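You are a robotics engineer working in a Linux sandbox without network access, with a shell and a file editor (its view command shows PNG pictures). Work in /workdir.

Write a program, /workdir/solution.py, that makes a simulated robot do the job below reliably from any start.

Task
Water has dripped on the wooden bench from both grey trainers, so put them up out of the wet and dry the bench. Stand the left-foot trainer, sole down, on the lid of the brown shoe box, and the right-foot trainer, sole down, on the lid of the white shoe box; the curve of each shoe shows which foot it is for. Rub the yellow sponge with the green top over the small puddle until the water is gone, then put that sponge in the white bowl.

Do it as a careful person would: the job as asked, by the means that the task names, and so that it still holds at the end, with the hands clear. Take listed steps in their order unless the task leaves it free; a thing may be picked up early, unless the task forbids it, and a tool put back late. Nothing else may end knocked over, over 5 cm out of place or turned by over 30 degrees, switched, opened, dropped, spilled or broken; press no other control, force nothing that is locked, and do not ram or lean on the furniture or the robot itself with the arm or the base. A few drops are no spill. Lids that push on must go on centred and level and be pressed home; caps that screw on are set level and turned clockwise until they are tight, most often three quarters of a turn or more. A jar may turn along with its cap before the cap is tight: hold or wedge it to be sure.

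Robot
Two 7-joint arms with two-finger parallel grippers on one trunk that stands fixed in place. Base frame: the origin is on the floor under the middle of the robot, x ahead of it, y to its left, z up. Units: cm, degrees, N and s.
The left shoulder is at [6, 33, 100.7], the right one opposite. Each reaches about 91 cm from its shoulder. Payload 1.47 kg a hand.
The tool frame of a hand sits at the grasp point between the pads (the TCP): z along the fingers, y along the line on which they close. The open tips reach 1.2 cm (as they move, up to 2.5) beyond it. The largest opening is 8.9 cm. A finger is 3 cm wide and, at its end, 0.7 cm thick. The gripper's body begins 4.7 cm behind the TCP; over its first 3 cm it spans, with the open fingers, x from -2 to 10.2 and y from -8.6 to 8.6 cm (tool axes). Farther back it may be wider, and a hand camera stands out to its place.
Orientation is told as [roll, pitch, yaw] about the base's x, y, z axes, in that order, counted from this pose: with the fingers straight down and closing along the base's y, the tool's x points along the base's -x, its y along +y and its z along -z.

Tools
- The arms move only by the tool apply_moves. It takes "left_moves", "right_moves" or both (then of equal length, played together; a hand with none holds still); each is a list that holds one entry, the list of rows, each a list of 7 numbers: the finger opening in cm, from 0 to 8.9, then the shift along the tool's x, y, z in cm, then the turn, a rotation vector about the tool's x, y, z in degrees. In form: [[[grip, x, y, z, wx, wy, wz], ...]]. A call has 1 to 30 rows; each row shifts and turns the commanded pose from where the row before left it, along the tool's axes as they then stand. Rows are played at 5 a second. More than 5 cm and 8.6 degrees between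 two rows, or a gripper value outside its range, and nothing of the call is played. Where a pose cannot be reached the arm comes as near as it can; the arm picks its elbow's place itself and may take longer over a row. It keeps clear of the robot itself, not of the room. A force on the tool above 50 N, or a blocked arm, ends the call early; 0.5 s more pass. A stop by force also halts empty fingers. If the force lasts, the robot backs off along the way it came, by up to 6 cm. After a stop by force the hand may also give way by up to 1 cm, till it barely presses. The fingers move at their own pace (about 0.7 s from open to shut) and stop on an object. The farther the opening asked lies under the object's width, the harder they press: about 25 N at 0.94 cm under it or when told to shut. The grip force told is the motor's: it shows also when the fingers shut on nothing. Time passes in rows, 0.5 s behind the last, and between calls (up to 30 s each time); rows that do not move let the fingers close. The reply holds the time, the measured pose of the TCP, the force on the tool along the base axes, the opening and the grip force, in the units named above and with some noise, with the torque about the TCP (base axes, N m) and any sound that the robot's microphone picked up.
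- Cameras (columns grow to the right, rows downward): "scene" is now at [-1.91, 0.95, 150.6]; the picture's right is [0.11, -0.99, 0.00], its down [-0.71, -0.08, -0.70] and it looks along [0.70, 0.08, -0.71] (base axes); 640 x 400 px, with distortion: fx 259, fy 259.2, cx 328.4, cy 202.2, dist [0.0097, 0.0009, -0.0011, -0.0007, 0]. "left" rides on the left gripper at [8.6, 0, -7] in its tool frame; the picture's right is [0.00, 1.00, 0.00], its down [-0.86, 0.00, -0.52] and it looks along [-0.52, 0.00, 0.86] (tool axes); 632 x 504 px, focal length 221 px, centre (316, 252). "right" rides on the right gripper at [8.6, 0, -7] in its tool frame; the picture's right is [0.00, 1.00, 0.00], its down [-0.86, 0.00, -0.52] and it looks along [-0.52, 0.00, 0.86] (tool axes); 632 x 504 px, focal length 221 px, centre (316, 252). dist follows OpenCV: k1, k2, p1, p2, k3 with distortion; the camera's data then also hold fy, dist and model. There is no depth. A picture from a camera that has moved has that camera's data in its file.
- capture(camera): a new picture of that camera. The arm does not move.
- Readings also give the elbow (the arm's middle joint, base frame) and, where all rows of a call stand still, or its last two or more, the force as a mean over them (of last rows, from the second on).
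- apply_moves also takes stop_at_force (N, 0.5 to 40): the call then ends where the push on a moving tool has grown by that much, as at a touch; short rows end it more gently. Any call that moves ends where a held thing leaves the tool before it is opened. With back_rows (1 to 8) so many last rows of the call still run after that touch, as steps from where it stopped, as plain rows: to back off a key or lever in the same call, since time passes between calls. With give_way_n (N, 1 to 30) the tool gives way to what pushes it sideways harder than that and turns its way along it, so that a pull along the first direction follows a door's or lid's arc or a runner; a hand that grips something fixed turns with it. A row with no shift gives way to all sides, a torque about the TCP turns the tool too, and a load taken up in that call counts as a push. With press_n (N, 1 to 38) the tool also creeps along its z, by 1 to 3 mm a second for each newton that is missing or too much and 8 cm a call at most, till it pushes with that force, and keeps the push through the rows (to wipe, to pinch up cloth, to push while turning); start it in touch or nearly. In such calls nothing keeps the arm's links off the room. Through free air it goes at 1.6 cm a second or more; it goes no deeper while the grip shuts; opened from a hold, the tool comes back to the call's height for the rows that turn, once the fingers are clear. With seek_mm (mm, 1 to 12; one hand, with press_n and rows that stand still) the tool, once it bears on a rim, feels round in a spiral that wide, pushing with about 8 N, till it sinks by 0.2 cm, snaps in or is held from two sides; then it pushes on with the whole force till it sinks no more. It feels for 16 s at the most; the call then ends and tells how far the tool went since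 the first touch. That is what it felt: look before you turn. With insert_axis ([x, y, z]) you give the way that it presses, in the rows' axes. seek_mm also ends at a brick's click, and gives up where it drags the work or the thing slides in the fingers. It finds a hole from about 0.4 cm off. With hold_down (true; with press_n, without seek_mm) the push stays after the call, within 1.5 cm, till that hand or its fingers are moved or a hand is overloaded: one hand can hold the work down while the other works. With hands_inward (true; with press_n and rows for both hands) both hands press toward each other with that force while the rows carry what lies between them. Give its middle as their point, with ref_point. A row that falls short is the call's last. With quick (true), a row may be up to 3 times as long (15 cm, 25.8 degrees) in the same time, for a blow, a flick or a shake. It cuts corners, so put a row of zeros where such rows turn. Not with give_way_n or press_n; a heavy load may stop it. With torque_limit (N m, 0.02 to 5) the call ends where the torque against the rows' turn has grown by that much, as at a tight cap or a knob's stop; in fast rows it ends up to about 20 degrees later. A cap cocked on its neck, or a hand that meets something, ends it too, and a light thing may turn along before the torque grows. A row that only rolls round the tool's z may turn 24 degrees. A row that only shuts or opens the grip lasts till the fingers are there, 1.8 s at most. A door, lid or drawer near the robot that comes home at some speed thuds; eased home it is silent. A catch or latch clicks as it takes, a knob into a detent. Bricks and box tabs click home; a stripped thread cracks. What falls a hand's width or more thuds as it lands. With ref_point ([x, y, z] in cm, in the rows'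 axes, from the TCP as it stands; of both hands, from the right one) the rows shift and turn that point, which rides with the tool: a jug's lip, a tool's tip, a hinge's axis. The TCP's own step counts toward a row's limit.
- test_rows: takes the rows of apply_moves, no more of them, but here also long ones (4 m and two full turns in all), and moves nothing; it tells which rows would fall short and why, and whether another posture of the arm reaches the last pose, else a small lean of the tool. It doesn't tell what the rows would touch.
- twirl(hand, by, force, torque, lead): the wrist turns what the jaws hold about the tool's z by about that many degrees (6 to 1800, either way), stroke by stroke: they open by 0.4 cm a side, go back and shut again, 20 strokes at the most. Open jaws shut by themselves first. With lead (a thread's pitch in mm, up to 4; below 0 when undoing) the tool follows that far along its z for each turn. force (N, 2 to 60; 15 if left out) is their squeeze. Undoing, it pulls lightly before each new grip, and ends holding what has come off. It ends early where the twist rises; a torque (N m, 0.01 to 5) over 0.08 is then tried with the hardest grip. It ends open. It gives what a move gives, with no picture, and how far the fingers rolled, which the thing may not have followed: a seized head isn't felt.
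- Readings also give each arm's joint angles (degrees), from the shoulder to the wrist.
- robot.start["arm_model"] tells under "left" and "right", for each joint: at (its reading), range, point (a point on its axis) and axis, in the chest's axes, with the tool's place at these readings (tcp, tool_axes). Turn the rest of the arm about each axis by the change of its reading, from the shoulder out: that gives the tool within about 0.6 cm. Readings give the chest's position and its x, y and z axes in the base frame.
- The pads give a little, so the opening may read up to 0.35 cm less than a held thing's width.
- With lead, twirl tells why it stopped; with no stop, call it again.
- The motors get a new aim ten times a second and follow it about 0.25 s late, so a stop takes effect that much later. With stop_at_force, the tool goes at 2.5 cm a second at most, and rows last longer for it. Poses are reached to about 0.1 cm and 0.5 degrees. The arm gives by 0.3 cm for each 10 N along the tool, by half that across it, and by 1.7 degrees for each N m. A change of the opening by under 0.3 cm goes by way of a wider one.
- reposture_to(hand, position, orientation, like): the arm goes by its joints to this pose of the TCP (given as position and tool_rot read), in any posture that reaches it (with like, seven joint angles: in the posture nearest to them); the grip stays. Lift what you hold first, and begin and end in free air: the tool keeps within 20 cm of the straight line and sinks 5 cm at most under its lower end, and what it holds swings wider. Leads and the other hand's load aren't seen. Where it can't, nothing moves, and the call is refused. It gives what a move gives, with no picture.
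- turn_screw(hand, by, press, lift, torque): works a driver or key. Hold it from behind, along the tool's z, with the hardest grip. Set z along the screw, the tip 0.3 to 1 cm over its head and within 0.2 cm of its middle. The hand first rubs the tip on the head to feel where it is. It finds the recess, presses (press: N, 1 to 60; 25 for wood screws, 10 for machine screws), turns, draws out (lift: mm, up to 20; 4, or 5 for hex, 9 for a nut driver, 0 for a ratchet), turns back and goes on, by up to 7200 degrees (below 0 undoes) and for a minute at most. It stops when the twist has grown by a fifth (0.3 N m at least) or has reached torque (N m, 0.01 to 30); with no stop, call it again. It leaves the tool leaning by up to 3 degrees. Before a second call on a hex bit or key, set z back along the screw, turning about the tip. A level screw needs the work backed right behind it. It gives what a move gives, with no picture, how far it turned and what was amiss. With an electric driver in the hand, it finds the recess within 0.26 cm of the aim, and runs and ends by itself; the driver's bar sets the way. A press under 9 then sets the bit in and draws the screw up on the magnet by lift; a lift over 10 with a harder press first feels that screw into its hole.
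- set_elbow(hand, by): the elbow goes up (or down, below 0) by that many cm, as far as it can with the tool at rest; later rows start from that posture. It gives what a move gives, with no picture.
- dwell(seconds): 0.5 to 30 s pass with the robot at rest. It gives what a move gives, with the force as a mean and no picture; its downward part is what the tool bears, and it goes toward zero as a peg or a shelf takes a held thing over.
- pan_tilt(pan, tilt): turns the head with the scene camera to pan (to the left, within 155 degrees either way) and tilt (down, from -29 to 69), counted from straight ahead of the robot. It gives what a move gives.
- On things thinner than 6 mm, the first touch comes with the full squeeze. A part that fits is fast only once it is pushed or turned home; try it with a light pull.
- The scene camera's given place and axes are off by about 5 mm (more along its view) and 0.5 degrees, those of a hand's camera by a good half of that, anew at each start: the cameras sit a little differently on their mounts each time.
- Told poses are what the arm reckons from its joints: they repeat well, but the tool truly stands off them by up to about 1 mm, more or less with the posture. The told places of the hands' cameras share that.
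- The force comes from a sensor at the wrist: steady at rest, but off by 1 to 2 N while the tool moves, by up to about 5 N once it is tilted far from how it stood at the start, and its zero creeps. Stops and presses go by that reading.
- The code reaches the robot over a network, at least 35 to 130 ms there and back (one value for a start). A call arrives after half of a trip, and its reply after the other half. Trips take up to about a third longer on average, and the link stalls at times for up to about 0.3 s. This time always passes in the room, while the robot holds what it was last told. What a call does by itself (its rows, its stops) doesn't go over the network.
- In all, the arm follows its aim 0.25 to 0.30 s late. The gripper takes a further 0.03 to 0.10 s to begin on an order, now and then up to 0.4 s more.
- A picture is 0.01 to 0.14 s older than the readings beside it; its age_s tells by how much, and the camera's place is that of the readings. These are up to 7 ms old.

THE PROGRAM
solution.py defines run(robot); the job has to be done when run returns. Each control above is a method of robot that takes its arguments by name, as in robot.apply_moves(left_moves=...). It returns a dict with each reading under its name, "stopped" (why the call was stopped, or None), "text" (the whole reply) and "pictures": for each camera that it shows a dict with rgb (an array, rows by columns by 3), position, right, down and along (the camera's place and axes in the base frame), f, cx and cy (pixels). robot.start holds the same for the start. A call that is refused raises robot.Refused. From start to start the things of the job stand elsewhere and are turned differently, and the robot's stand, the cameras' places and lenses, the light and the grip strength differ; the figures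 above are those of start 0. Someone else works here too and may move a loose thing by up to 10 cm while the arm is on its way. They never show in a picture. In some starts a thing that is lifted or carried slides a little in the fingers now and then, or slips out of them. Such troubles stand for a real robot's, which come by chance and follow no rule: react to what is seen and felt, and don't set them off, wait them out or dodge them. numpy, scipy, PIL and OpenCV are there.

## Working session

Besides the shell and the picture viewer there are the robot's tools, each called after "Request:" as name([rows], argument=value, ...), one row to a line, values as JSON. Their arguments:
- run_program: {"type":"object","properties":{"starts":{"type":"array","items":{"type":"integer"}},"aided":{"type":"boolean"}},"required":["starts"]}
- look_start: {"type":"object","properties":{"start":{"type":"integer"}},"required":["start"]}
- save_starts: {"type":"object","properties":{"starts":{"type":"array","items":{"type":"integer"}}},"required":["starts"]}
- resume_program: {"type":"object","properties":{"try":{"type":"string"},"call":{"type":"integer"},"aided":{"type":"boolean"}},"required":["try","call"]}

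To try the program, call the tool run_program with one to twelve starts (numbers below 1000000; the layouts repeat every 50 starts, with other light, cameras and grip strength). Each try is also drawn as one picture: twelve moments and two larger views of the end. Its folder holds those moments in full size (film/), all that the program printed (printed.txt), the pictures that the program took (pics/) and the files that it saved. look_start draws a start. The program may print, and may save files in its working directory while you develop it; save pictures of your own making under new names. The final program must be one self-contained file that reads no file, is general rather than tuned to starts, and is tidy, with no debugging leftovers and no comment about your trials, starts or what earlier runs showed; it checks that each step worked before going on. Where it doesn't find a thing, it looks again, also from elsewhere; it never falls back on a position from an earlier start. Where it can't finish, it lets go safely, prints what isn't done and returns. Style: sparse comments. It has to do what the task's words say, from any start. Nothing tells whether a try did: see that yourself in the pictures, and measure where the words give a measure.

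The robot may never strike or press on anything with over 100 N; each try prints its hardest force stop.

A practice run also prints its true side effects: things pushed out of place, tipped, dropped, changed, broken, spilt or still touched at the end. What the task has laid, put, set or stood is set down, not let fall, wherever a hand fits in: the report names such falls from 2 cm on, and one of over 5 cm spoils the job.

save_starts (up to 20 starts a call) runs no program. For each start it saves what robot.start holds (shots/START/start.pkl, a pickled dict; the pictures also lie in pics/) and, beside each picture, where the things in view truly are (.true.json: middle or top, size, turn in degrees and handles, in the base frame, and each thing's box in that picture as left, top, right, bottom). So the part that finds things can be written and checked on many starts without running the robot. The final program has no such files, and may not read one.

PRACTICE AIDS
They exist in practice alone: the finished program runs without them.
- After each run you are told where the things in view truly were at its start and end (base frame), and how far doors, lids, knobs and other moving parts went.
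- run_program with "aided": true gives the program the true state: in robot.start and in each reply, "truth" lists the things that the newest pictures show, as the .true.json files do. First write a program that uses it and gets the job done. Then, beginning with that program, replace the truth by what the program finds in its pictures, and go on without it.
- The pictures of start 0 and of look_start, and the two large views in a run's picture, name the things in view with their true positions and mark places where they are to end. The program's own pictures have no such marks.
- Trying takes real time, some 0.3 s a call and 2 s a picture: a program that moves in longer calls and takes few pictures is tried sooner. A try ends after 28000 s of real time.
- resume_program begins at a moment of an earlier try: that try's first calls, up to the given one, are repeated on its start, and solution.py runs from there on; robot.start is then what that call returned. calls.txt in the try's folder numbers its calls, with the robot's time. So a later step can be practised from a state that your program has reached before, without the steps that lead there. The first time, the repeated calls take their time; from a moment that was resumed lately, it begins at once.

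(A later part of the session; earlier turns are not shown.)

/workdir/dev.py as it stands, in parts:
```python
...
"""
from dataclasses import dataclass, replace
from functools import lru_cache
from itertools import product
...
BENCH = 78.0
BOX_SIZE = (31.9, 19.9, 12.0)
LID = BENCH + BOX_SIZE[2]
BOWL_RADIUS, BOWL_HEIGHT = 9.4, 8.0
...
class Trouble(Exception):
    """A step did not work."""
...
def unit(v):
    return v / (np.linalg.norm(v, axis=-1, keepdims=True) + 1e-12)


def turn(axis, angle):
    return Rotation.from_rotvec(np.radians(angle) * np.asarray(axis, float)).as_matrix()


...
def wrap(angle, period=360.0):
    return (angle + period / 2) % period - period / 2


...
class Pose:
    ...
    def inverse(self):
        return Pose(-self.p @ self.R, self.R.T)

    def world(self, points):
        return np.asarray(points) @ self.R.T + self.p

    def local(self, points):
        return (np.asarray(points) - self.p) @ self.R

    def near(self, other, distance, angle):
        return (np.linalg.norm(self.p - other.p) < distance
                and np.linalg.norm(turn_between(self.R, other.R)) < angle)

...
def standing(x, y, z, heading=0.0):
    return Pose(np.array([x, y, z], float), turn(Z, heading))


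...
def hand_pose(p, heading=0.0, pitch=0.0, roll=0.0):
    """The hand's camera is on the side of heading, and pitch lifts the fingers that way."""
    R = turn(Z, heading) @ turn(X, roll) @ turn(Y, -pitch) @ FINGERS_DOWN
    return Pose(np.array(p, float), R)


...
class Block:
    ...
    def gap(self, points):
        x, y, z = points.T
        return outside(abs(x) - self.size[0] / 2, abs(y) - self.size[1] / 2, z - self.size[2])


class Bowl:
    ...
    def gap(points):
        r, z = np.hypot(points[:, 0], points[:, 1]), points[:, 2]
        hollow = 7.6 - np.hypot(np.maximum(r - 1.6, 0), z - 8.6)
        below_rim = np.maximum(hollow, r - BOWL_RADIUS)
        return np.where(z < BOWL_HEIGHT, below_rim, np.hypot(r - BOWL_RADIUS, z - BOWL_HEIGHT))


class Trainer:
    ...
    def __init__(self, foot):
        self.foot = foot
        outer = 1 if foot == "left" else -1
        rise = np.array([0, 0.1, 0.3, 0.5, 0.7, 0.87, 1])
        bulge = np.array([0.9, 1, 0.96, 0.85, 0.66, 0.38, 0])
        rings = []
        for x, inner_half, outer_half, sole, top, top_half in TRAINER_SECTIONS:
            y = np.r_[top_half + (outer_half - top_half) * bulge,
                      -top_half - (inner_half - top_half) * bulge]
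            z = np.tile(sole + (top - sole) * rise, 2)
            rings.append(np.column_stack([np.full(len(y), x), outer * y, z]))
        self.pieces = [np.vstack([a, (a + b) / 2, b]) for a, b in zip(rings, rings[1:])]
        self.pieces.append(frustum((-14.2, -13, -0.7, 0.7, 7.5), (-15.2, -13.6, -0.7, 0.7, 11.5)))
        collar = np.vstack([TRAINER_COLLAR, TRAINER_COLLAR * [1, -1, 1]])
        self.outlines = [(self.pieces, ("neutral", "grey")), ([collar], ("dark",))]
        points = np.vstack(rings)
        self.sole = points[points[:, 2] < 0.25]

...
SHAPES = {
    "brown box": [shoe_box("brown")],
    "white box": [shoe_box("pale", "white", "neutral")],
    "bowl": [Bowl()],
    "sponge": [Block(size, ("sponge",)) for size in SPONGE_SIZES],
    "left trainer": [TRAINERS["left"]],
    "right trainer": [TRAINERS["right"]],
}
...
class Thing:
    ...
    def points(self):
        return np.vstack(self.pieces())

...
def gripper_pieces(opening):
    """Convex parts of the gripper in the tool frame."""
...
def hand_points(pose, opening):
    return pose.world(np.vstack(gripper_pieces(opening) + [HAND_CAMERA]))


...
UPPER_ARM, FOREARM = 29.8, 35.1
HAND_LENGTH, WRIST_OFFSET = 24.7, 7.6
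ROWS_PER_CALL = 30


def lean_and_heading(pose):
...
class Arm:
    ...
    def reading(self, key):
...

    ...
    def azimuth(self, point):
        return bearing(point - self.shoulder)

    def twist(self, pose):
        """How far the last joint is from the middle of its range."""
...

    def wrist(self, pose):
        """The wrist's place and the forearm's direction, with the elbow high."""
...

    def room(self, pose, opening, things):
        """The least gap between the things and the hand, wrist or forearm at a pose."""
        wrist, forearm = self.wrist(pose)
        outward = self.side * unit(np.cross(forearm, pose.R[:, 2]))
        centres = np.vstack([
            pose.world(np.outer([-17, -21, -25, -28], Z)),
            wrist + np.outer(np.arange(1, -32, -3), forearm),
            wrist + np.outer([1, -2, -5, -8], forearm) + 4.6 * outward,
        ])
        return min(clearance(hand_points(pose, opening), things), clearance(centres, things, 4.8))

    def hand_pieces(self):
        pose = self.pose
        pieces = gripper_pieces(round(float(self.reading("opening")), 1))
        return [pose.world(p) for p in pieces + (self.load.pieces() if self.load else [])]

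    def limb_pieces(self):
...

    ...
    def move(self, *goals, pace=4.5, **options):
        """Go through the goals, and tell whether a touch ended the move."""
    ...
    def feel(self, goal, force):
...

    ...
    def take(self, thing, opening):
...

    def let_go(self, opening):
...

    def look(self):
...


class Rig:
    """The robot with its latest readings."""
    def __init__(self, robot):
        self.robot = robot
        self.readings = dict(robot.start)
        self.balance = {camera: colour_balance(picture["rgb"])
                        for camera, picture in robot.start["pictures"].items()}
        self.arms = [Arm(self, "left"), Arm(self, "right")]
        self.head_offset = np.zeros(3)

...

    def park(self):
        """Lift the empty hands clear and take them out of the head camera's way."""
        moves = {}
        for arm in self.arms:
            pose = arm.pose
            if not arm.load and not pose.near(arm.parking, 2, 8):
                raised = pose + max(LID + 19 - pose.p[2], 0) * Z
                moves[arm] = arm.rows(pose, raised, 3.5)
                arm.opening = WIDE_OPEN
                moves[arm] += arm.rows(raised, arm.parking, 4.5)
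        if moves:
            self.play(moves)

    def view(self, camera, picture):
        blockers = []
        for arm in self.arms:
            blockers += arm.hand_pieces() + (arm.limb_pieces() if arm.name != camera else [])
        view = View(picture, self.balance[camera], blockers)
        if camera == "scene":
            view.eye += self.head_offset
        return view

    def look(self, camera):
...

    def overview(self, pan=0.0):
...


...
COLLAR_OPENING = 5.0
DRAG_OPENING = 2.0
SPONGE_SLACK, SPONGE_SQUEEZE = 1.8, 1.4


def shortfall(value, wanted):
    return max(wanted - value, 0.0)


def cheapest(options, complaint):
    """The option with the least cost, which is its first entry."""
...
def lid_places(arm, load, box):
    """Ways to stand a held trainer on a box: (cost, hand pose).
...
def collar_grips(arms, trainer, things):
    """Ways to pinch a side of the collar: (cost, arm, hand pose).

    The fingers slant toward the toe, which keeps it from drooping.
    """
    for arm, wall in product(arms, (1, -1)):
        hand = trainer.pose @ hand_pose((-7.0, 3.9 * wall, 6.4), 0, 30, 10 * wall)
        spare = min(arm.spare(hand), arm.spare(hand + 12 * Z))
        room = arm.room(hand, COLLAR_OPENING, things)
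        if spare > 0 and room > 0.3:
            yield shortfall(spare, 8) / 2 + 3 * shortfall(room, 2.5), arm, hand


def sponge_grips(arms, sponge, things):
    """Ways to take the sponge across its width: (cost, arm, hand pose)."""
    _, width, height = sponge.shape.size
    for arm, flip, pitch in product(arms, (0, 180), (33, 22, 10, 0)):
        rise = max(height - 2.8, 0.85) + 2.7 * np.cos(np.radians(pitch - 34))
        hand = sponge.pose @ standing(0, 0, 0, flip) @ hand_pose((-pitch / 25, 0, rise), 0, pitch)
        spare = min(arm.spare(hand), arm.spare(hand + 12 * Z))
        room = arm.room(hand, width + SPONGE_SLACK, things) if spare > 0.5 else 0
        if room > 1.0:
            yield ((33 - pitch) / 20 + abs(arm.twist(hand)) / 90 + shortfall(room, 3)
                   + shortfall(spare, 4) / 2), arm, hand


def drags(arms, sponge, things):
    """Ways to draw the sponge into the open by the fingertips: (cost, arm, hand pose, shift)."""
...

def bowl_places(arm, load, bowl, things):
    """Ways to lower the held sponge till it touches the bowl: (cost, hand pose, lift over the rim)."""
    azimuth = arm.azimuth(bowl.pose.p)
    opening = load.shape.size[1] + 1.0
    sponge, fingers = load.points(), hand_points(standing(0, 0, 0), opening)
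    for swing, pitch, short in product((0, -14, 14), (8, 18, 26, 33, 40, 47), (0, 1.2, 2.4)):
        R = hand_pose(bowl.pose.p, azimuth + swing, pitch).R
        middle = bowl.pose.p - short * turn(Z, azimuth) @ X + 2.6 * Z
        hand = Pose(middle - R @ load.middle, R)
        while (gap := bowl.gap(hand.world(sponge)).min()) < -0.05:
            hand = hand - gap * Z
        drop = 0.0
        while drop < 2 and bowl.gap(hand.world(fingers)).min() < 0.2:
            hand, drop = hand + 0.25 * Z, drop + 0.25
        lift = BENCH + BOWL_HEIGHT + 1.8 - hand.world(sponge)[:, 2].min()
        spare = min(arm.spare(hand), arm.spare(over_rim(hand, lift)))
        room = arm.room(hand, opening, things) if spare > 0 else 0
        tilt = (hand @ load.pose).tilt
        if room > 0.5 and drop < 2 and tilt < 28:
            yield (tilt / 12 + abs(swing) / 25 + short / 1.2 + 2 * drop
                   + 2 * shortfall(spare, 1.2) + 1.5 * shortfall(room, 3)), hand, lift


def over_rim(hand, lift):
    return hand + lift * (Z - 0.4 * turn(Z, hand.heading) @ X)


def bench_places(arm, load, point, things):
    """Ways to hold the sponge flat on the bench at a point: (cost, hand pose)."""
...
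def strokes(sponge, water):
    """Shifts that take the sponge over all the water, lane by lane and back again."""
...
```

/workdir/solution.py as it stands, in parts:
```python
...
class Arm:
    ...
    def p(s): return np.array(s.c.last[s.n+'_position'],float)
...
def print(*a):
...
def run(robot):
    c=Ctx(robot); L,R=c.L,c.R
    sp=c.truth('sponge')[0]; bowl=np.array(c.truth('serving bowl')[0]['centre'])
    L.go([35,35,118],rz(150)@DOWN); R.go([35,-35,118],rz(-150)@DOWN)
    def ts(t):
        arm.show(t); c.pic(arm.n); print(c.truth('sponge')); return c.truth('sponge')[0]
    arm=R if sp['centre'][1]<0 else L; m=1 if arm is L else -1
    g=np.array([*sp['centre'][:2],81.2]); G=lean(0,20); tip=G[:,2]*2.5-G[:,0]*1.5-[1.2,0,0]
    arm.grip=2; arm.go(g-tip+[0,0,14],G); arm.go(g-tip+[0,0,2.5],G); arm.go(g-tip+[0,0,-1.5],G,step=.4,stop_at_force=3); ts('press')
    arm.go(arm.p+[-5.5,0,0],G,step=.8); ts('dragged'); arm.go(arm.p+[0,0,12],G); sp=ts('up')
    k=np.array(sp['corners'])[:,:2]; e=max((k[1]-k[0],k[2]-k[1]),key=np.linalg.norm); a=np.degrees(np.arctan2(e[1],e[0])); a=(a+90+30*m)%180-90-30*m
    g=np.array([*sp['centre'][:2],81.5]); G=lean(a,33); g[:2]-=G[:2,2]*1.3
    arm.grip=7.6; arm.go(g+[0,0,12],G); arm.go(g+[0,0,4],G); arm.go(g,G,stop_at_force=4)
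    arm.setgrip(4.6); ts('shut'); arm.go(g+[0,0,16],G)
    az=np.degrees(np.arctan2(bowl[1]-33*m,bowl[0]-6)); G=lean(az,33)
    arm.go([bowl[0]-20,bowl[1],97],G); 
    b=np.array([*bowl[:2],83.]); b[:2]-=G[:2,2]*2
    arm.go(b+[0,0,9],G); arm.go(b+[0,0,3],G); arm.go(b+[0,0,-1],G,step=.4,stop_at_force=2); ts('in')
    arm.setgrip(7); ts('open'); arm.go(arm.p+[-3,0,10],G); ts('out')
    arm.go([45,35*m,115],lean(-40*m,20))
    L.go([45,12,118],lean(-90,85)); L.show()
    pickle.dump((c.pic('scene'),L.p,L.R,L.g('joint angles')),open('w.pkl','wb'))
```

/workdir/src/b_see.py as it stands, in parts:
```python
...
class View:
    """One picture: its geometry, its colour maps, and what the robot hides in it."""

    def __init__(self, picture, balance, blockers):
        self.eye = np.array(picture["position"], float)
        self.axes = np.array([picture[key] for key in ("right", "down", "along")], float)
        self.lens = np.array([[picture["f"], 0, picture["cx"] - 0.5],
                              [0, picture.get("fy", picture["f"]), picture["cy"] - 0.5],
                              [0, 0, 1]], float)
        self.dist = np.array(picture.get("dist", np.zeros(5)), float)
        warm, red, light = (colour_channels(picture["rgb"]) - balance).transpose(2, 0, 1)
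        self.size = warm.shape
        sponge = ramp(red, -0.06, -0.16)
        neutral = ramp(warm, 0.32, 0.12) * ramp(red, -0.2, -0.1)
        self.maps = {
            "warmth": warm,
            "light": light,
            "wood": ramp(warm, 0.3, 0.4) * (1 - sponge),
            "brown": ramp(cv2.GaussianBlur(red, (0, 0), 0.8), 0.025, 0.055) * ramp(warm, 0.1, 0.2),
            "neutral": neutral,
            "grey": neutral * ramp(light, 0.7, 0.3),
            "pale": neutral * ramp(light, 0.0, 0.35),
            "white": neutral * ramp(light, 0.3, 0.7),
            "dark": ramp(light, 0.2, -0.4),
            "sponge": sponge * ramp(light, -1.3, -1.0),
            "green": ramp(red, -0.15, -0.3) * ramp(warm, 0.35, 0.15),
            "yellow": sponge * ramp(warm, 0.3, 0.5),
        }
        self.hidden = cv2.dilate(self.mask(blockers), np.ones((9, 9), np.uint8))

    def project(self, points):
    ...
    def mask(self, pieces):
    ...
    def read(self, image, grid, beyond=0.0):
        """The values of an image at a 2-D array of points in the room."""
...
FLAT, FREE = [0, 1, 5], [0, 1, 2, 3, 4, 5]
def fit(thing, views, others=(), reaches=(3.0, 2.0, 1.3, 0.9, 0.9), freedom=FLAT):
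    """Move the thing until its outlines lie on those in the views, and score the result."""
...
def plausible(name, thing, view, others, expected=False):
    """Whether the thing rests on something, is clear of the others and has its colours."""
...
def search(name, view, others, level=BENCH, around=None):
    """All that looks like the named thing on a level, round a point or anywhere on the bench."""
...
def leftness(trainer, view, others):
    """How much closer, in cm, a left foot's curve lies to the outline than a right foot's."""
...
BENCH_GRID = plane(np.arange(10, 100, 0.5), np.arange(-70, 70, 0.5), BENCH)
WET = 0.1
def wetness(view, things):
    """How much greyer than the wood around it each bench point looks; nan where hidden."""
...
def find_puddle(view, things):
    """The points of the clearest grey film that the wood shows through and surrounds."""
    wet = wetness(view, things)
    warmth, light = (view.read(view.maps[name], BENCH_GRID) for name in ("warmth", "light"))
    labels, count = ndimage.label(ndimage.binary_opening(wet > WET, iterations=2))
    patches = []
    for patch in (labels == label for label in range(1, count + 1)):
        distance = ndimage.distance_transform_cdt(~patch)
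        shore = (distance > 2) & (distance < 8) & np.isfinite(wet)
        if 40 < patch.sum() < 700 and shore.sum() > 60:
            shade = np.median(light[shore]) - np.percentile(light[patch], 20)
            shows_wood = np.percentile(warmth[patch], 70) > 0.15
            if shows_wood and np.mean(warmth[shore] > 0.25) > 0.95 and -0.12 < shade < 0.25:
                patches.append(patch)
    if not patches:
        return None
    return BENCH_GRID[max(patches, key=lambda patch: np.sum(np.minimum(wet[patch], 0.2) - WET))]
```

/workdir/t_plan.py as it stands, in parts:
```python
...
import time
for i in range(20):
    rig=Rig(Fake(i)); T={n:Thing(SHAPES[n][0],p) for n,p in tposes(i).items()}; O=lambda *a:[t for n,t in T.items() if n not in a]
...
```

```bash
cd /workdir && python3 - <<'EOF'
s=open('src/d_plan.py').read()
s=s.replace('''            yield shortfall(spare, 8) / 2 + 3 * shortfall(room, 2.5), arm, hand
''','''            yield (shortfall(spare, 8) / 2 + 3 * shortfall(room, 2.5)
                   + shortfall(arm.side * hand.p[1], 0) / 4), arm, hand
''')
s=s.replace('''    for arm, flip, pitch in product(arms, (0, 180), (33, 22, 10, 0)):
        rise = max(height - 2.8, 0.85) + 2.7 * np.cos(np.radians(pitch - 34))
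        hand = sponge.pose @ standing(0, 0, 0, flip) @ hand_pose((-pitch / 25, 0, rise), 0, pitch)
''','''    for arm, flip, (pitch, back) in product(arms, (0, 180), SPONGE_HOLDS):
        rise = max(height - 2.8, 0.85) + 2.7 * np.cos(np.radians(pitch - 34))
        hand = sponge.pose @ standing(0, 0, 0, flip) @ hand_pose((-back, 0, rise), 0, pitch)
''').replace('''            yield ((33 - pitch) / 20 + abs(arm.twist(hand)) / 90 + shortfall(room, 3)
                   + shortfall(spare, 4) / 2), arm, hand
''','''            yield (abs(pitch - 30) / 30 + shortfall(1.2, back) / 2 + abs(arm.twist(hand)) / 90
                   + shortfall(room, 3) + shortfall(spare, 4) / 2), arm, hand
''').replace('''SPONGE_SLACK, SPONGE_SQUEEZE = 1.8, 1.4
''','''SPONGE_SLACK, SPONGE_SQUEEZE = 1.8, 1.4
# Slant of the hand, and how far behind its middle the sponge is held.
SPONGE_HOLDS = ((0, 0), (10, 0.4), (22, 0.8), (33, 1.2), (33, 2.8), (43, 3.0))
''')
a=s.index('def bowl_places'); b=s.index('def over_rim')
s=s[:a]+'''def bowl_places(arm, load, bowl, things):
    """Ways to lower the held sponge till it touches the bowl: (cost, hand pose, depth)."""
    opening = load.shape.size[1] + 1.0
    sponge, fingers = load.points(), hand_points(standing(0, 0, 0), opening)
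    for swing, pitch, short in product((0, -12, 12), (8, 18, 26, 32, 38, 45), (0, 0.9, 1.8, 2.7)):
        heading = arm.azimuth(bowl.pose.p) + swing
        R = hand_pose(bowl.pose.p, heading, pitch).R
        hand = Pose(bowl.pose.p + turn(Z, heading) @ [-short, 0, 2.6] - R @ load.middle, R)
        while (gap := bowl.gap(hand.world(sponge)).min()) < -0.05:
            hand = hand - gap * Z
        drop = 0.0
        while drop < 2 and bowl.gap(hand.world(fingers)).min() < 0.2:
            hand, drop = hand + 0.25 * Z, drop + 0.25
        depth = BENCH + BOWL_HEIGHT - hand.world(sponge)[:, 2].min()
        spare = min(arm.spare(hand), arm.spare(over_rim(hand, depth)))
        room = arm.room(hand, opening, things) if spare > 0 else 0
        tilt, height = (hand @ load.pose).tilt, hand.world(load.middle)[2] - BENCH
        if room > 0.5 and drop < 2 and tilt < 28:
            yield (tilt / 20 + abs(swing) / 25 + 1.5 * shortfall(3.6, height) + drop
                   + 2 * shortfall(spare, 1.2) + shortfall(room, 2.5) ** 2), hand, depth


'''+s[b:]
s=s.replace('''def over_rim(hand, lift):
    return hand + lift * (Z - 0.4 * turn(Z, hand.heading) @ X)''','''def over_rim(hand, depth):
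    return hand + (depth + 2.5) * (Z - 0.2 * turn(Z, hand.heading) @ X)''')
open('src/d_plan.py','w').write(s)
EOF
cat > src/e_job.py <<'EOF'
# ---------------------------------------------------------------- the job

HOMES = {"left trainer": "brown box", "right trainer": "white box"}
LEVELS = {"left trainer": (BENCH, LID), "right trainer": (BENCH, LID), "sponge": (BENCH, LID)}
TRAVEL_HEIGHT = LID + 17
ROUNDS = 16


class Job:
    def __init__(self, robot):
        self.rig = Rig(robot)
        self.arms = self.rig.arms
        self.first_views = [self.rig.view(arm.name, robot.start["pictures"][arm.name])
                            for arm in self.arms]
        self.things = {}
        self.held = None
        self.refuge = None
        self.tried = []
        self.puddle = None
        self.dry = False

    def others(self, *names):
        return [thing for name, thing in self.things.items() if name not in names]

    # Looking

    def find(self, name, view, anywhere=False):
        """Place a thing by a view, and tell whether it shows there."""
        known, others = None if anywhere else self.things[name], self.others(name)
        found = []
        if known:
            thing = fit(known, [view], others)
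            if thing.seen > 0.3 and plausible(name, thing, view, others, expected=True):
                found.append(replace(thing, score=thing.score + 0.04))
        if not found or found[0].score < 0.8 or name == "sponge":
            found += [thing for level in LEVELS.get(name, [BENCH])
                      for thing in search(name, view, others, level, known and known.pose.p)
                      if thing.seen > (0.5 if known else 0.75) and thing.score > 0.5
                      and plausible(name, thing, view, others)]
        best = max(found, key=lambda thing: thing.score, default=None)
        if best and best.score > 0.5:
            self.things[name] = best
        return best is not None and best.score > 0.5

    def follow(self, name, *looks):
        """Find a thing again by the first look that shows it, and tell whether it has stayed."""
        before = self.things[name].pose
        if not any(self.find(name, look()) for look in looks):
            raise Trouble(f"the {name} is out of sight")
        now = self.things[name].pose
        swing = wrap(now.heading - before.heading, 360 if name in HOMES else 180)
        if name not in HOMES:
            self.things[name] = replace(self.things[name],
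                                        pose=standing(*now.p, before.heading + swing))
        return np.linalg.norm(now.p - before.p) < 1.8 and (name == "bowl" or abs(swing) < 8)

    def viewpoints(self):
        for pan in (0, 30, -30):
            yield self.rig.overview(pan)
        for arm in self.arms:
            for y in (45, 12):
                arm.move(hand_pose((42, y * arm.side, 122), 0, 35))
                yield arm.look()
            self.rig.park()

    def survey(self):
        """Look over the bench until all that the next step needs has been seen."""
        self.rig.park()
        missing = list(SHAPES)
        for view in self.viewpoints():
            missing = [name for name in missing
                       if not (name in self.things and self.find(name, view))
                       and not self.find(name, view, anywhere=True)]
            needed = self.pending()[0][1] if self.pending() else ()
            lacking = [name for name in missing if name in needed]
            if self.first_views and all(name in self.things for name in HOMES):
                self.sort_out()
            if "puddle" in needed and self.puddle is None:
                self.puddle = find_puddle(view, self.others())
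                lacking += ["puddle"] * (self.puddle is None)
            if not lacking:
                return self.rig.park()
        raise Trouble(f"the {lacking[0]} is not to be seen")

    def sort_out(self):
        """With the hands' first pictures, tell the feet apart and true up the head camera."""
        views, self.first_views = self.first_views, None
        left, right = (sum(leftness(self.things[name], view, self.others(name)) for view in views)
                       for name in HOMES)
        if right > left:
            self.swap_trainers()
        shifts = []
        for (name, thing), view in product(self.things.items(), views):
            closer = fit(thing, [view], self.others(name))
            if min(closer.score, closer.seen) > 0.7:
                shifts.append(closer.pose.p - thing.pose.p)
        if len(shifts) > 2:
            self.rig.head_offset = np.median(shifts, axis=0)
            self.things = {name: replace(thing, pose=thing.pose + self.rig.head_offset)
                           for name, thing in self.things.items()}

    def swap_trainers(self):
        trainers = [self.things.pop(name, None) for name in HOMES]
        for name, trainer in zip(HOMES, trainers[::-1]):
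            if trainer:
                self.things[name] = replace(trainer, shape=SHAPES[name][0])

    def at_home(self, name):
        trainer, box = self.things.get(name), self.things.get(HOMES[name])
        if not (trainer and box):
            return False
        offset = box.pose.local(trainer.pose.p) - BOX_SIZE[2] * Z
        across = abs(wrap(trainer.pose.heading - box.pose.heading, 180))
        return all(abs(offset) < (5, 5, 1.5)) and across < 35 and trainer.pose.tilt < 10

    def sponge_in_bowl(self):
        sponge, bowl = self.things.get("sponge"), self.things.get("bowl")
        return bool(sponge and bowl) and np.linalg.norm(sponge.middle - bowl.middle) < 5.5

    def pending(self):
        """What is left to do, in order: (description, the things it needs, action)."""
        steps = [(f"the {name} is not on the {box}", (name, box), partial(self.put_up, name))
                 for name, box in HOMES.items() if not self.at_home(name)]
        if not self.dry:
            steps.append(("the puddle is not wiped up", ("sponge", "puddle"), self.use_sponge))
        if not self.sponge_in_bowl():
            steps.append(("the sponge is not in the bowl", ("sponge", "bowl"), self.use_sponge))
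        return steps

    # Taking and leaving

    def travel(self, arm, goal):
        poses = [pose + (TRAVEL_HEIGHT - pose.p[2]) * Z for pose in (arm.pose, goal)
                 if pose.p[2] < TRAVEL_HEIGHT - 1]
        arm.move(*poses, goal)

    def choose(self, name, grips, places):
        """The arm and the grip, in the thing's frame, that best serve to take it and to leave it."""
        thing, options = self.things[name], []
        for cost, arm, hand in sorted(grips, key=lambda grip: grip[0]):
            cost += sum(hand.near(earlier, 2, 8) for earlier in self.tried)
            if all(cost < option[0] for option in options):
                load = replace(thing, pose=hand.inverse() @ thing.pose)
                onward = min((place[0] for place in places(arm, load)), default=30)
                options.append((cost + onward, arm, thing.pose.inverse() @ hand))
        return cheapest(options, f"no hand gets at the {name}")[1:]

    def pick(self, arm, name, grip, way_in, opening):
        """Close in on a thing, see that it is still there, and take it."""
        arm.move(self.things[name].pose @ (grip - way_in), pace=3)
        if not self.follow(name, arm.look):
            raise Trouble(f"the {name} has moved")
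        hand = self.things[name].pose @ grip
        self.tried.append(hand)
        if arm.feel(hand, 4) and not arm.pose.near(hand, 1.0, 5):
            raise Trouble(f"the fingers meet something at the {name}")
        arm.take(self.things[name], opening)
        del self.things[name]
        self.held, self.refuge = name, hand

    def release(self, arm):
        self.things[self.held] = replace(arm.load, pose=self.settled(arm.pose @ arm.load.pose))
        arm.let_go(COLLAR_OPENING if self.held in HOMES else arm.load.shape.size[1] + 1.0)

    @staticmethod
    def settled(pose):
        return standing(*pose.p[:2], LID if pose.p[2] > LID - 3 else BENCH, pose.heading)

    def free_hands(self):
        """Set down on the bench what a hand still holds."""
        for arm in self.arms:
            if arm.load:
                self.travel(arm, self.refuge + 4 * Z)
                arm.feel(self.refuge - Z, 4)
                self.release(arm)

    # The trainers

    def put_up(self, name):
        box = HOMES[name]
        arm, grip = self.choose(name, collar_grips(self.arms, self.things[name], self.others(name)),
                                lambda arm, load: lid_places(arm, load, self.things[box]))
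        self.travel(arm, self.things[name].pose @ grip + 16 * Z)
        view = arm.look()
        self.follow(name, lambda: view)
        trainer = self.things[name]
        if leftness(trainer, view, self.others(name)) * trainer.shape.outer < -0.03:
            self.swap_trainers()
            raise Trouble("this trainer is for the other foot")
        arm.opening = COLLAR_OPENING
        self.pick(arm, name, grip, 3 * grip.R[:, 2] - 3.5 * Z, 0)

        arm.move(arm.pose + (LID + 6 - trainer.pose.p[2]) * Z, pace=2.5)
        self.check_hold(arm, arm.look())
        place = self.lid_place(arm, box)
        sag = shortfall(arm.pose.world(arm.load.points())[:, 2].min(), LID + 4)
        arm.move(*[arm.pose + sag * Z] * (sag > 0), place + [-17, 0, 7], pace=3.5)
        view = arm.look()
        self.check_hold(arm, view)
        self.follow(box, lambda: view, self.rig.overview)
        for _ in range(3):
            place = self.lid_place(arm, box)
            arm.move(place + 3.5 * Z, pace=3)
            if self.follow(box, self.rig.overview, arm.look):
                break
        else:
            raise Trouble(f"the {box} keeps moving")
        if not arm.feel(place - 2 * Z, 4) or not arm.pose.near(place, 2.5, 5):
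            raise Trouble(f"the {name} does not come to rest on the lid")
        self.release(arm)
        out = arm.pose - 3 * arm.pose.R[:, 2] + 3.5 * Z
        arm.move(out, out + [-9, 0, 7], pace=2)
        self.follow(name, arm.look, self.rig.overview)

    def lid_place(self, arm, box):
        return cheapest(lid_places(arm, arm.load, self.things[box]),
                        f"the {box} is out of the {arm.name} arm's reach")[1]

    def check_hold(self, arm, view):
        """See how the load hangs in the fingers now."""
        hand = arm.pose
        load = replace(arm.load, pose=hand @ arm.load.pose)
        load = fit(load, [view.with_blockers(arm.finger_pieces())], freedom=FREE)
        if load.score > 0.55:
            arm.load = replace(load, pose=hand.inverse() @ load.pose)
        return load

    # The sponge

    def use_sponge(self):
        arm = self.take_sponge()
        if not self.dry:
            self.wipe(arm)
        self.put_in_bowl(arm)

    def bowl_places(self, arm, load):
        if "bowl" not in self.things:
            return []
        return bowl_places(arm, load, self.things["bowl"], self.others("bowl", "sponge"))

    def take_sponge(self):
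        grips = list(sponge_grips(self.arms, self.things["sponge"], self.others("sponge")))
        if not grips:
            self.draw_out_sponge()
            grips = sponge_grips(self.arms, self.things["sponge"], self.others("sponge"))
        arm, grip = self.choose("sponge", grips, self.bowl_places)
        self.rig.park(but=arm)
        shape = self.things["sponge"].shape
        arm.opening = shape.size[1] + SPONGE_SLACK
        self.travel(arm, self.things["sponge"].pose @ grip + 16 * Z)
        self.follow("sponge", arm.look)
        sponge = self.things["sponge"]
        if (sponge.shape is not shape
                or arm.room(sponge.pose @ grip, arm.opening, self.others("sponge")) < 0.3):
            raise Trouble("the sponge does not lie as it seemed")
        self.pick(arm, "sponge", grip, -4.5 * Z, shape.size[1] - SPONGE_SQUEEZE)
        return arm

    def draw_out_sponge(self):
        sponge = self.things["sponge"]
        _, arm, hand, shift = cheapest(drags(self.arms, sponge, self.others("sponge")),
                                       "no hand gets at the sponge")
        self.travel(arm, hand + 12 * Z)
        if not self.follow("sponge", arm.look):
            raise Trouble("the sponge has moved")
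        hand += self.things["sponge"].pose.p - sponge.pose.p
        arm.opening = DRAG_OPENING
        arm.move(hand + 2.5 * Z, pace=2.5)
        if not self.follow("sponge", arm.look):
            raise Trouble("the sponge has moved")
        if not arm.feel(hand - 1.5 * Z, 3):
            raise Trouble("the fingers do not feel the sponge")
        arm.move(arm.pose + shift, pace=0.8)
        arm.move(arm.pose + 12 * Z, pace=3)
        self.follow("sponge", arm.look, self.rig.overview)

    def wipe(self, arm):
        middle = self.puddle.mean(axis=0)
        hand = cheapest(bench_places(arm, arm.load, middle, self.others()),
                        "the puddle is out of reach")[1]
        self.refuge = hand
        lookout = hand + [0, 15 * arm.side, 14]
        self.travel(arm, lookout)
        water = self.water_left(arm)
        water = water if len(water) > len(self.puddle) / 2 else self.puddle
        for force in (5, 6, 7, 8):
            shifts = strokes(hand @ arm.load.pose, water)
            arm.move(hand + shifts[0] + 3 * Z)
            if not arm.feel(hand + shifts[0] - Z, 3):
                raise Trouble("the sponge does not bear on the bench")
            start = arm.pose - shifts[0]
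            arm.move(*(start + shift for shift in shifts[1:]), pace=2, press_n=force,
                     insert_axis=(-Z @ start.R).tolist())
            arm.move(arm.pose + 3 * Z, lookout, pace=3.5)
            water = self.water_left(arm)
            if len(water) == 0:
                self.dry = True
                return
        raise Trouble("water is left on the bench")

    def water_left(self, arm):
        """The points about the puddle that look wet from the hand and are not seen dry from the head."""
        close, far = (wetness(view, self.others()) for view in (arm.look(), self.rig.overview()))
        distance = cKDTree(self.puddle).query(BENCH_GRID, distance_upper_bound=5)[0]
        if np.isnan(close[distance < 0.1]).mean() > 0.1:
            raise Trouble("the puddle's place is hidden")
        confirmed = ndimage.binary_dilation(~(far < 0.4 * WET), iterations=3)
        wet = (close > 0.8 * WET) & confirmed & (distance < 5)
        return BENCH_GRID[ndimage.binary_opening(wet, np.ones((2, 2)))]

    def put_in_bowl(self, arm):
        def plan():
            return cheapest(self.bowl_places(arm, arm.load), "the sponge needs another grip")[1:]

        hand, depth = plan()
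        self.travel(arm, hand + turn(Z, hand.heading) @ [-20, 0, TRAVEL_HEIGHT - hand.p[2]])
        self.follow("bowl", arm.look, self.rig.overview)
        for _ in range(3):
            hand, depth = plan()
            arm.move(over_rim(hand, depth), pace=3)
            if self.follow("bowl", arm.look, self.rig.overview):
                break
        else:
            raise Trouble("the bowl keeps moving")
        if arm.feel(hand - 0.4 * Z, 2.5) and not arm.pose.near(hand, 2, 5):
            raise Trouble("the sponge meets something over the bowl")
        self.release(arm)
        out = over_rim(hand, depth)
        arm.move(out, out + turn(Z, hand.heading) @ [-6, 0, 6], pace=2)
        self.follow("sponge", arm.look, self.rig.overview)


def run(robot):
    job = Job(robot)
    for rounds_left in range(ROUNDS, -1, -1):
        try:
            job.free_hands()
            job.survey()
            steps = job.pending()
            if not steps:
                print("Both trainers are up, the bench is dry and the sponge is in the bowl.")
                return
            if rounds_left:
                steps[0][2]()
        except Trouble as trouble:
            print(f"Setback: {trouble}.")
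    print("Not done: " + "; ".join(step[0] for step in job.pending()) + ".")
EOF
python3 - <<'EOF'
def sub(f,*pairs):
    s=open(f).read()
    for a,b in pairs:
        assert a in s,a
        s=s.replace(a,b)
    open(f,'w').write(s)
sub('/workdir/src/a_geom.py',("from dataclasses","from copy import copy\nfrom dataclasses"),("import lru_cache","import lru_cache, partial"),
('''        self.foot = foot
        outer = 1 if foot == "left" else -1''','''        self.outer = 1 if foot == "left" else -1'''),("x), outer * y, z]","x), self.outer * y, z]"))
sub('/workdir/src/b_see.py',('''        self.hidden = cv2.dilate(self.mask(blockers), np.ones((9, 9), np.uint8))
''','''        self.hidden = np.zeros(self.size, np.uint8)

    def with_blockers(self, pieces):
        view = copy(self)
        view.hidden = cv2.dilate(self.mask(pieces), np.ones((9, 9), np.uint8))
        return view
'''),("picture, balance, blockers):","picture, balance):"))
sub('/workdir/src/c_arm.py',('''    def hand_pieces(self):
        pose = self.pose
        pieces = gripper_pieces(round(float(self.reading("opening")), 1))
        return [pose.world(p) for p in pieces + (self.load.pieces() if self.load else [])]
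''','''    def finger_pieces(self):
        return list(map(self.pose.world, gripper_pieces(round(float(self.reading("opening")), 1))))

    def load_pieces(self):
        return list(map(self.pose.world, self.load.pieces())) if self.load else []
'''),('''            blockers += arm.hand_pieces() + (arm.limb_pieces() if arm.name != camera else [])
        view = View(picture, self.balance[camera], blockers)
''','''            blockers += arm.finger_pieces() + arm.load_pieces()
            if arm.name != camera:
                blockers += arm.limb_pieces()
        view = View(picture, self.balance[camera]).with_blockers(blockers)
'''),("def park(self):","def park(self, but=None):"),("if not arm.load and not pose.near","if arm is not but and not arm.load and not pose.near"),
('''                raised = pose + max(LID + 19 - pose.p[2], 0) * Z
''','''                raised = arm.raised(pose)
'''),('''    def room(self, pose''','''    def raised(self, pose):
        """The pose lifted over all that is on the boxes, and drawn in as far as its reach asks."""
        pose = pose + max(TRAVEL_HEIGHT - pose.p[2], 0) * Z
        line = self.wrist(pose)[0] - self.shoulder
        excess = max(np.linalg.norm(line) - UPPER_ARM - FOREARM + 2, 0)
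        return pose - 1.2 * excess * unit(line * [1, 1, 0])

    def room(self, pose'''),("ROWS_PER_CALL = 30\n","ROWS_PER_CALL = 30\nTRAVEL_HEIGHT = LID + 17\n"))
sub('/workdir/src/e_job.py',("TRAVEL_HEIGHT = LID + 17\n",""),('''        poses = [pose + (TRAVEL_HEIGHT - pose.p[2]) * Z for pose in (arm.pose, goal)
                 if pose.p[2] < TRAVEL_HEIGHT - 1]
        arm.move(*poses, goal)''','''        low = [pose for pose in (arm.pose, goal) if pose.p[2] < TRAVEL_HEIGHT - 1]
        arm.move(*map(arm.raised, low), goal)'''),("* (sag > 0), place","* int(sag > 0), place"))
EOF
cat > sub.py <<'EOF'
def sub(f,*pairs):
    f='/workdir/src/'+{'a':'a_geom','b':'b_see','c':'c_arm','d':'d_plan','e':'e_job'}[f]+'.py'
    s=open(f).read()
    for a,b in pairs:
        assert s.count(a)==1,(s.count(a),a)
        s=s.replace(a,b)
    open(f,'w').write(s)
def between(f,a,b,new):
    f='/workdir/src/'+{'a':'a_geom','b':'b_see','c':'c_arm','d':'d_plan','e':'e_job'}[f]+'.py'
    s=open(f).read(); i=s.index(a); j=s.index(b,i) if b else len(s)
    open(f,'w').write(s[:i]+new+s[j:])
EOF
cat > devlog.py <<'EOF'


# ---- development logging
import pickle as _pk, traceback as _tb
_REC=[]; _TR={}
def _log(*a):
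    with open('log.txt','a') as f: print(*a,file=f)
def _ps(P): return '(%.1f %.1f %.1f h%.0f t%.0f)'%(*P.p,P.heading,min(P.tilt,180-P.tilt))
_call=Rig.call
def _c(self,control,**k):
    try: r=_call(self,control,**k)
    except Trouble as t: _log('REFUSED',t); raise
    _REC.append((control,k,{a:b for a,b in r.items() if a!='pictures'}))
    s='#%d %.1fs %s'%(len(_REC),r['time_s'],k.get('camera',control))
    for a in self.arms:
        if a.name+'_moves' in k: s+=' %s n%d %s F%s o%s/%s'%(a.name,len(k[a.name+'_moves'][0]),_ps(a.pose),r[a.name+'_ft_force'],r[a.name+'_opening'],r[a.name+'_finger_force'])
    extra=[l[:90] for l in r['text'].split('\n') if l and not l.startswith(('time_s','left_','right_','chest','head','stopped'))]
    _log(s,(r['stopped'] or '')[:90],*(extra if control!='capture' else []))
    for t in r.get('truth',[]):
        if t['name'] in('trainer','sponge','serving bowl','box lid'):
            key=(t['name'],t['centre'][1]>0 if t['name'] in('trainer','box lid') else 0)
            if key not in _TR or np.linalg.norm(np.subtract(t['centre'],_TR[key]))>0.4: _TR[key]=t['centre']; _log('      TRUE',t['name'],t['centre'],t.get('yaw'))
    return r
Rig.call=_c
_find=Job.find
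def _f(self,name,view,anywhere=False):
    old=self.things.get(name); ok=_find(self,name,view,anywhere); t=self.things.get(name)
    _log('    find',name,'ANY' if anywhere else '',(_ps(t.pose)+' s%.2f v%.2f'%(t.score,t.seen)+(' d%.1f'%np.linalg.norm(t.pose.p-old.pose.p) if old else '')+(' SIDE' if t.shape.size[2]==6.2 else '')) if ok else 'MISS'); return ok
Job.find=_f
_ch=Job.check_hold
def _h(self,arm,view):
    old=arm.pose@arm.load.pose; t=_ch(self,arm,view); _log('    hold',_ps(old),'->',_ps(t.pose),'s%.2f v%.2f'%(t.score,t.seen)); return t
Job.check_hold=_h
_wl=Job.water_left
def _w(self,*a):
    w=_wl(self,*a); _log('    water',len(w),w.mean(0).round(1) if len(w) else '','of',len(self.puddle),self.puddle.mean(0).round(1)); return w
Job.water_left=_w
_ti=Trouble.__init__
def _t(self,*a): _ti(self,*a); _log('TROUBLE',*a)
Trouble.__init__=_t
_run=run
def run(robot):
    try: _run(robot)
    except Exception: _log(_tb.format_exc()); print(_tb.format_exc()[-400:])
    _pk.dump(({a:b for a,b in robot.start.items() if a!='pictures'},_REC),open('rec.pkl','wb'))
EOF
cat > mk.sh <<'EOF'
cd /workdir; cat src/[a-e]_*.py > dev.py
if [ "$1" = final ]; then cp dev.py solution.py; else cat dev.py devlog.py > solution.py; fi
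python3 -c "import solution"
EOF
sh mk.sh; sed -i 's/^for i in range(20)/for i in (0,5,6,8,10,12,19)/' t_plan.py; python3 t_plan.py | cut -d'|' -f1,4-
```

```text
 0 | drag l 4.4 [-7. -0.] | l g1.9 p33 b0.8 p32 z83.6 sp1.1 rm2.3 | 0.4 1.2 0.9
 5 | drag l 3.4 [-7. -0.] | r g1.0 p33 b1.4 p38 z83.8 sp1.8 rm2.1 | 0.4 1.0 1.2
 6 | l g2.0 p33 b0.4 p32 z83.6 sp1.1 rm2.7 | 0.3 0.0 1.3
 8 | l g2.4 p33 b0.9 p32 z84.0 sp1.2 rm2.1 | 0.3 0.0 1.0
10 | l g1.3 p33 b0.8 p32 z84.0 sp1.1 rm2.4 | 0.4 0.0 0.9
12 | drag l 3.1 [-6.  3.] | r g1.3 p10 b0.3 p8 z83.5 sp1.8 rm2.7 | 0.3 0.8 1.6
19 | r g4.4 p10 b7.6 p38 z85.7 sp0.7 rm1.8 | 0.2 0.0 0.1
```

Request:
run_program(starts=[50,54,60,69], aided=true)

```text
start 50: the program ran to its end; ended at 10 s after 4 calls; force stops 0; side effects: none; picture: runs/010_start50/film.png
truly, at the start (base frame, cm): trainer middle [54.4, 46.4, 83.8], turned -3.0 degrees; box lid middle [82.0, 31.0, 88.2], turned -90.0 degrees; trainer middle [53.7, -34.5, 83.8], turned -166.0 degrees; box lid middle [82.0, -23.0, 88.2], turned -90.0 degrees; sponge middle [70.4, 7.2, 79.6]; serving bowl middle [85.0, 4.0, 82.0], turned -90.0 degrees
truly, at the end (base frame, cm): trainer middle [54.4, 46.4, 83.8], turned -3.0 degrees; box lid middle [82.0, 31.0, 88.2], turned -90.0 degrees; trainer middle [53.7, -34.5, 83.8], turned -166.0 degrees; box lid middle [82.0, -23.0, 88.2], turned -90.0 degrees; sponge middle [70.4, 7.2, 79.6]; serving bowl middle [85.0, 4.0, 82.0], turned -90.0 degrees; shoelace middle [54.6, 48.0, 84.9]
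scene")
           ~~~~~~~~~^^^^^^^^^
  File "solution.py", line 765, in look
    return self.view(camera, self.call("capture", camera=camera)["pictures"][camera])
                             ~~~~~~~~~^^^^^^^^^^^^^^^^^^^^^^^^^^
  File "solution.py", line 1266, in _c
    s='#%d %.1fs %s'%(len(_REC),r['time_s'],k.get('camera',control))
                                ~^^^^^^^^^^
KeyError: 'time_s'

start 54: the program ran to its end; ended at 10 s after 4 calls; force stops 0; side effects: none; picture: runs/010_start54/film.png
truly, at the start (base frame, cm): trainer middle [53.2, 30.5, 83.8], turned -60.0 degrees; box lid middle [82.0, 21.0, 88.2], turned -90.0 degrees; trainer middle [55.1, -51.7, 83.8], turned 154.0 degrees; box lid middle [82.0, -33.0, 88.2], turned -90.0 degrees; sponge middle [65.4, 5.3, 79.6]; serving bowl middle [85.0, -6.0, 82.0], turned -90.0 degrees; shoelace middle [54.6, 31.2, 84.9]
truly, at the end (base frame, cm): trainer middle [53.2, 30.5, 83.8], turned -60.0 degrees; box lid middle [82.0, 21.0, 88.2], turned -90.0 degrees; trainer middle [55.1, -51.7, 83.8], turned 154.0 degrees; box lid middle [82.0, -33.0, 88.2], turned -90.0 degrees; sponge middle [65.4, 5.3, 79.6]; serving bowl middle [85.0, -6.0, 82.0], turned -90.0 degrees; shoelace middle [53.1, -56.6, 83.9]
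scene")
           ~~~~~~~~~^^^^^^^^^
  File "solution.py", line 765, in look
    return self.view(camera, self.call("capture", camera=camera)["pictures"][camera])
                             ~~~~~~~~~^^^^^^^^^^^^^^^^^^^^^^^^^^
  File "solution.py", line 1266, in _c
    s='#%d %.1fs %s'%(len(_REC),r['time_s'],k.get('camera',control))
                                ~^^^^^^^^^^
KeyError: 'time_s'

start 60: the program ran to its end; ended at 10 s after 4 calls; force stops 0; side effects: none; picture: runs/010_start60/film.png
truly, at the start (base frame, cm): trainer middle [32.3, 37.1, 83.8], turned -3.0 degrees; box lid middle [62.0, 31.0, 88.2], turned -90.0 degrees; trainer middle [26.4, -30.4, 83.8], turned 177.0 degrees; box lid middle [62.0, -23.0, 88.2], turned -90.0 degrees; sponge middle [47.0, 9.6, 79.6]; serving bowl middle [87.3, 2.1, 82.0], turned 87.0 degrees; shoelace middle [32.4, 38.8, 84.9]; shoelace middle [26.5, -35.7, 83.8]
truly, at the end (base frame, cm): trainer middle [32.3, 37.1, 83.8], turned -3.0 degrees; box lid middle [62.0, 31.0, 88.2], turned -90.0 degrees; trainer middle [26.4, -30.4, 83.8], turned 177.0 degrees; box lid middle [62.0, -23.0, 88.2], turned -90.0 degrees; sponge middle [47.0, 9.6, 79.6]; serving bowl middle [87.3, 2.1, 82.0], turned 87.0 degrees; shoelace middle [32.4, 38.8, 84.9]; shoelace middle [26.5, -35.7, 83.8]; nail brush middle [35.0, 75.0, 79.7], turned -90.0 degrees
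scene")
           ~~~~~~~~~^^^^^^^^^
  File "solution.py", line 765, in look
    return self.view(camera, self.call("capture", camera=camera)["pictures"][camera])
                             ~~~~~~~~~^^^^^^^^^^^^^^^^^^^^^^^^^^
  File "solution.py", line 1266, in _c
    s='#%d %.1fs %s'%(len(_REC),r['time_s'],k.get('camera',control))
                                ~^^^^^^^^^^
KeyError: 'time_s'

start 69: the program ran to its end; ended at 10 s after 4 calls; force stops 0; side effects: none; picture: runs/010_start69/film.png
truly, at the start (base frame, cm): trainer middle [38.1, 35.4, 83.8], turned 12.0 degrees; box lid middle [67.0, 26.0, 88.2], turned -90.0 degrees; trainer middle [40.0, -33.4, 83.8], turned -168.0 degrees; box lid middle [67.0, -28.0, 88.2], turned -90.0 degrees; sponge middle [68.8, -1.3, 79.6]; serving bowl middle [89.8, -3.5, 82.0], turned -7.0 degrees; shoelace middle [37.8, 37.0, 84.9]
truly, at the end (base frame, cm): trainer middle [38.1, 35.4, 83.8], turned 12.0 degrees; box lid middle [67.0, 26.0, 88.2], turned -90.0 degrees; trainer middle [40.0, -33.4, 83.8], turned -168.0 degrees; box lid middle [67.0, -28.0, 88.2], turned -90.0 degrees; sponge middle [68.8, -1.3, 79.6]; serving bowl middle [89.8, -3.5, 82.0], turned -7.0 degrees; shoelace middle [37.8, 37.0, 84.9]; shoelace middle [41.5, -38.4, 83.9]; nail brush middle [40.0, 70.0, 79.7], turned -90.0 degrees
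scene")
           ~~~~~~~~~^^^^^^^^^
  File "solution.py", line 765, in look
    return self.view(camera, self.call("capture", camera=camera)["pictures"][camera])
                             ~~~~~~~~~^^^^^^^^^^^^^^^^^^^^^^^^^^
  File "solution.py", line 1266, in _c
    s='#%d %.1fs %s'%(len(_REC),r['time_s'],k.get('camera',control))
                                ~^^^^^^^^^^
KeyError: 'time_s'
```

```bash
cd /workdir && sed -i "s/r\['time_s'\]/self.readings['time_s']/; s/r\['text'\]/r.get('text','')/; s/(r\['stopped'\] or '')/(r.get('stopped') or '')/" devlog.py && sh mk.sh && cat runs/010_start50/log.txt | cut -c1-250
```

```text
#1 6.8s apply_moves left n30 (30.1 49.2 119.0 h32 t0) F[0.5, 0.1, -0.4] o8.88/0.0 right n30 (30.3 -49.2 120.4 h-32 t0) F[0.2, 0.7, 0.3] o8.88/0.1  left joints allow a turn about the tool's z of: [260.0, -260.0] right joints allow a turn about the too
      TRUE trainer [54.4, 46.4, 83.8] -3.0
      TRUE box lid [82.0, 31.0, 88.2] -90.0
      TRUE trainer [53.7, -34.5, 83.8] -166.0
      TRUE box lid [82.0, -23.0, 88.2] -90.0
      TRUE sponge [70.4, 7.2, 79.6] None
      TRUE serving bowl [85.0, 4.0, 82.0] -90.0
#2 8.6s apply_moves left n6 (29.0 56.0 120.0 h75 t0) F[-0.1, -0.2, 0.0] o8.88/0.0 right n6 (29.1 -56.1 119.9 h-75 t0) F[0.4, 0.5, 0.1] o8.88/0.0  left joints allow a turn about the tool's z of: [280.0, -150.0] right joints allow a turn about the tool
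#3 9.8s pan_tilt 
Traceback (most recent call last):
  File "solution.py", line 1295, in run
    try: _run(robot)
         ~~~~^^^^^^^
  File "solution.py", line 1243, in run
    job.survey()
    ~~~~~~~~~~^^
  File "solution.py", line 976, in survey
    for view in self.viewpoints():
                ~~~~~~~~~~~~~~~^^
  File "solution.py", line 965, in viewpoints
    yield self.rig.overview(pan)
          ~~~~~~~~~~~~~~~~~^^^^^
  File "solution.py", line 770, in overview
    return self.look("scene")
           ~~~~~~~~~^^^^^^^^^
  File "solution.py", line 765, in look
    return self.view(camera, self.call("capture", camera=camera)["pictures"][camera])
                             ~~~~~~~~~^^^^^^^^^^^^^^^^^^^^^^^^^^
  File "solution.py", line 1266, in _c
    s='#%d %.1fs %s'%(len(_REC),r['time_s'],k.get('camera',control))
                                ~^^^^^^^^^^
KeyError: 'time_s'
```

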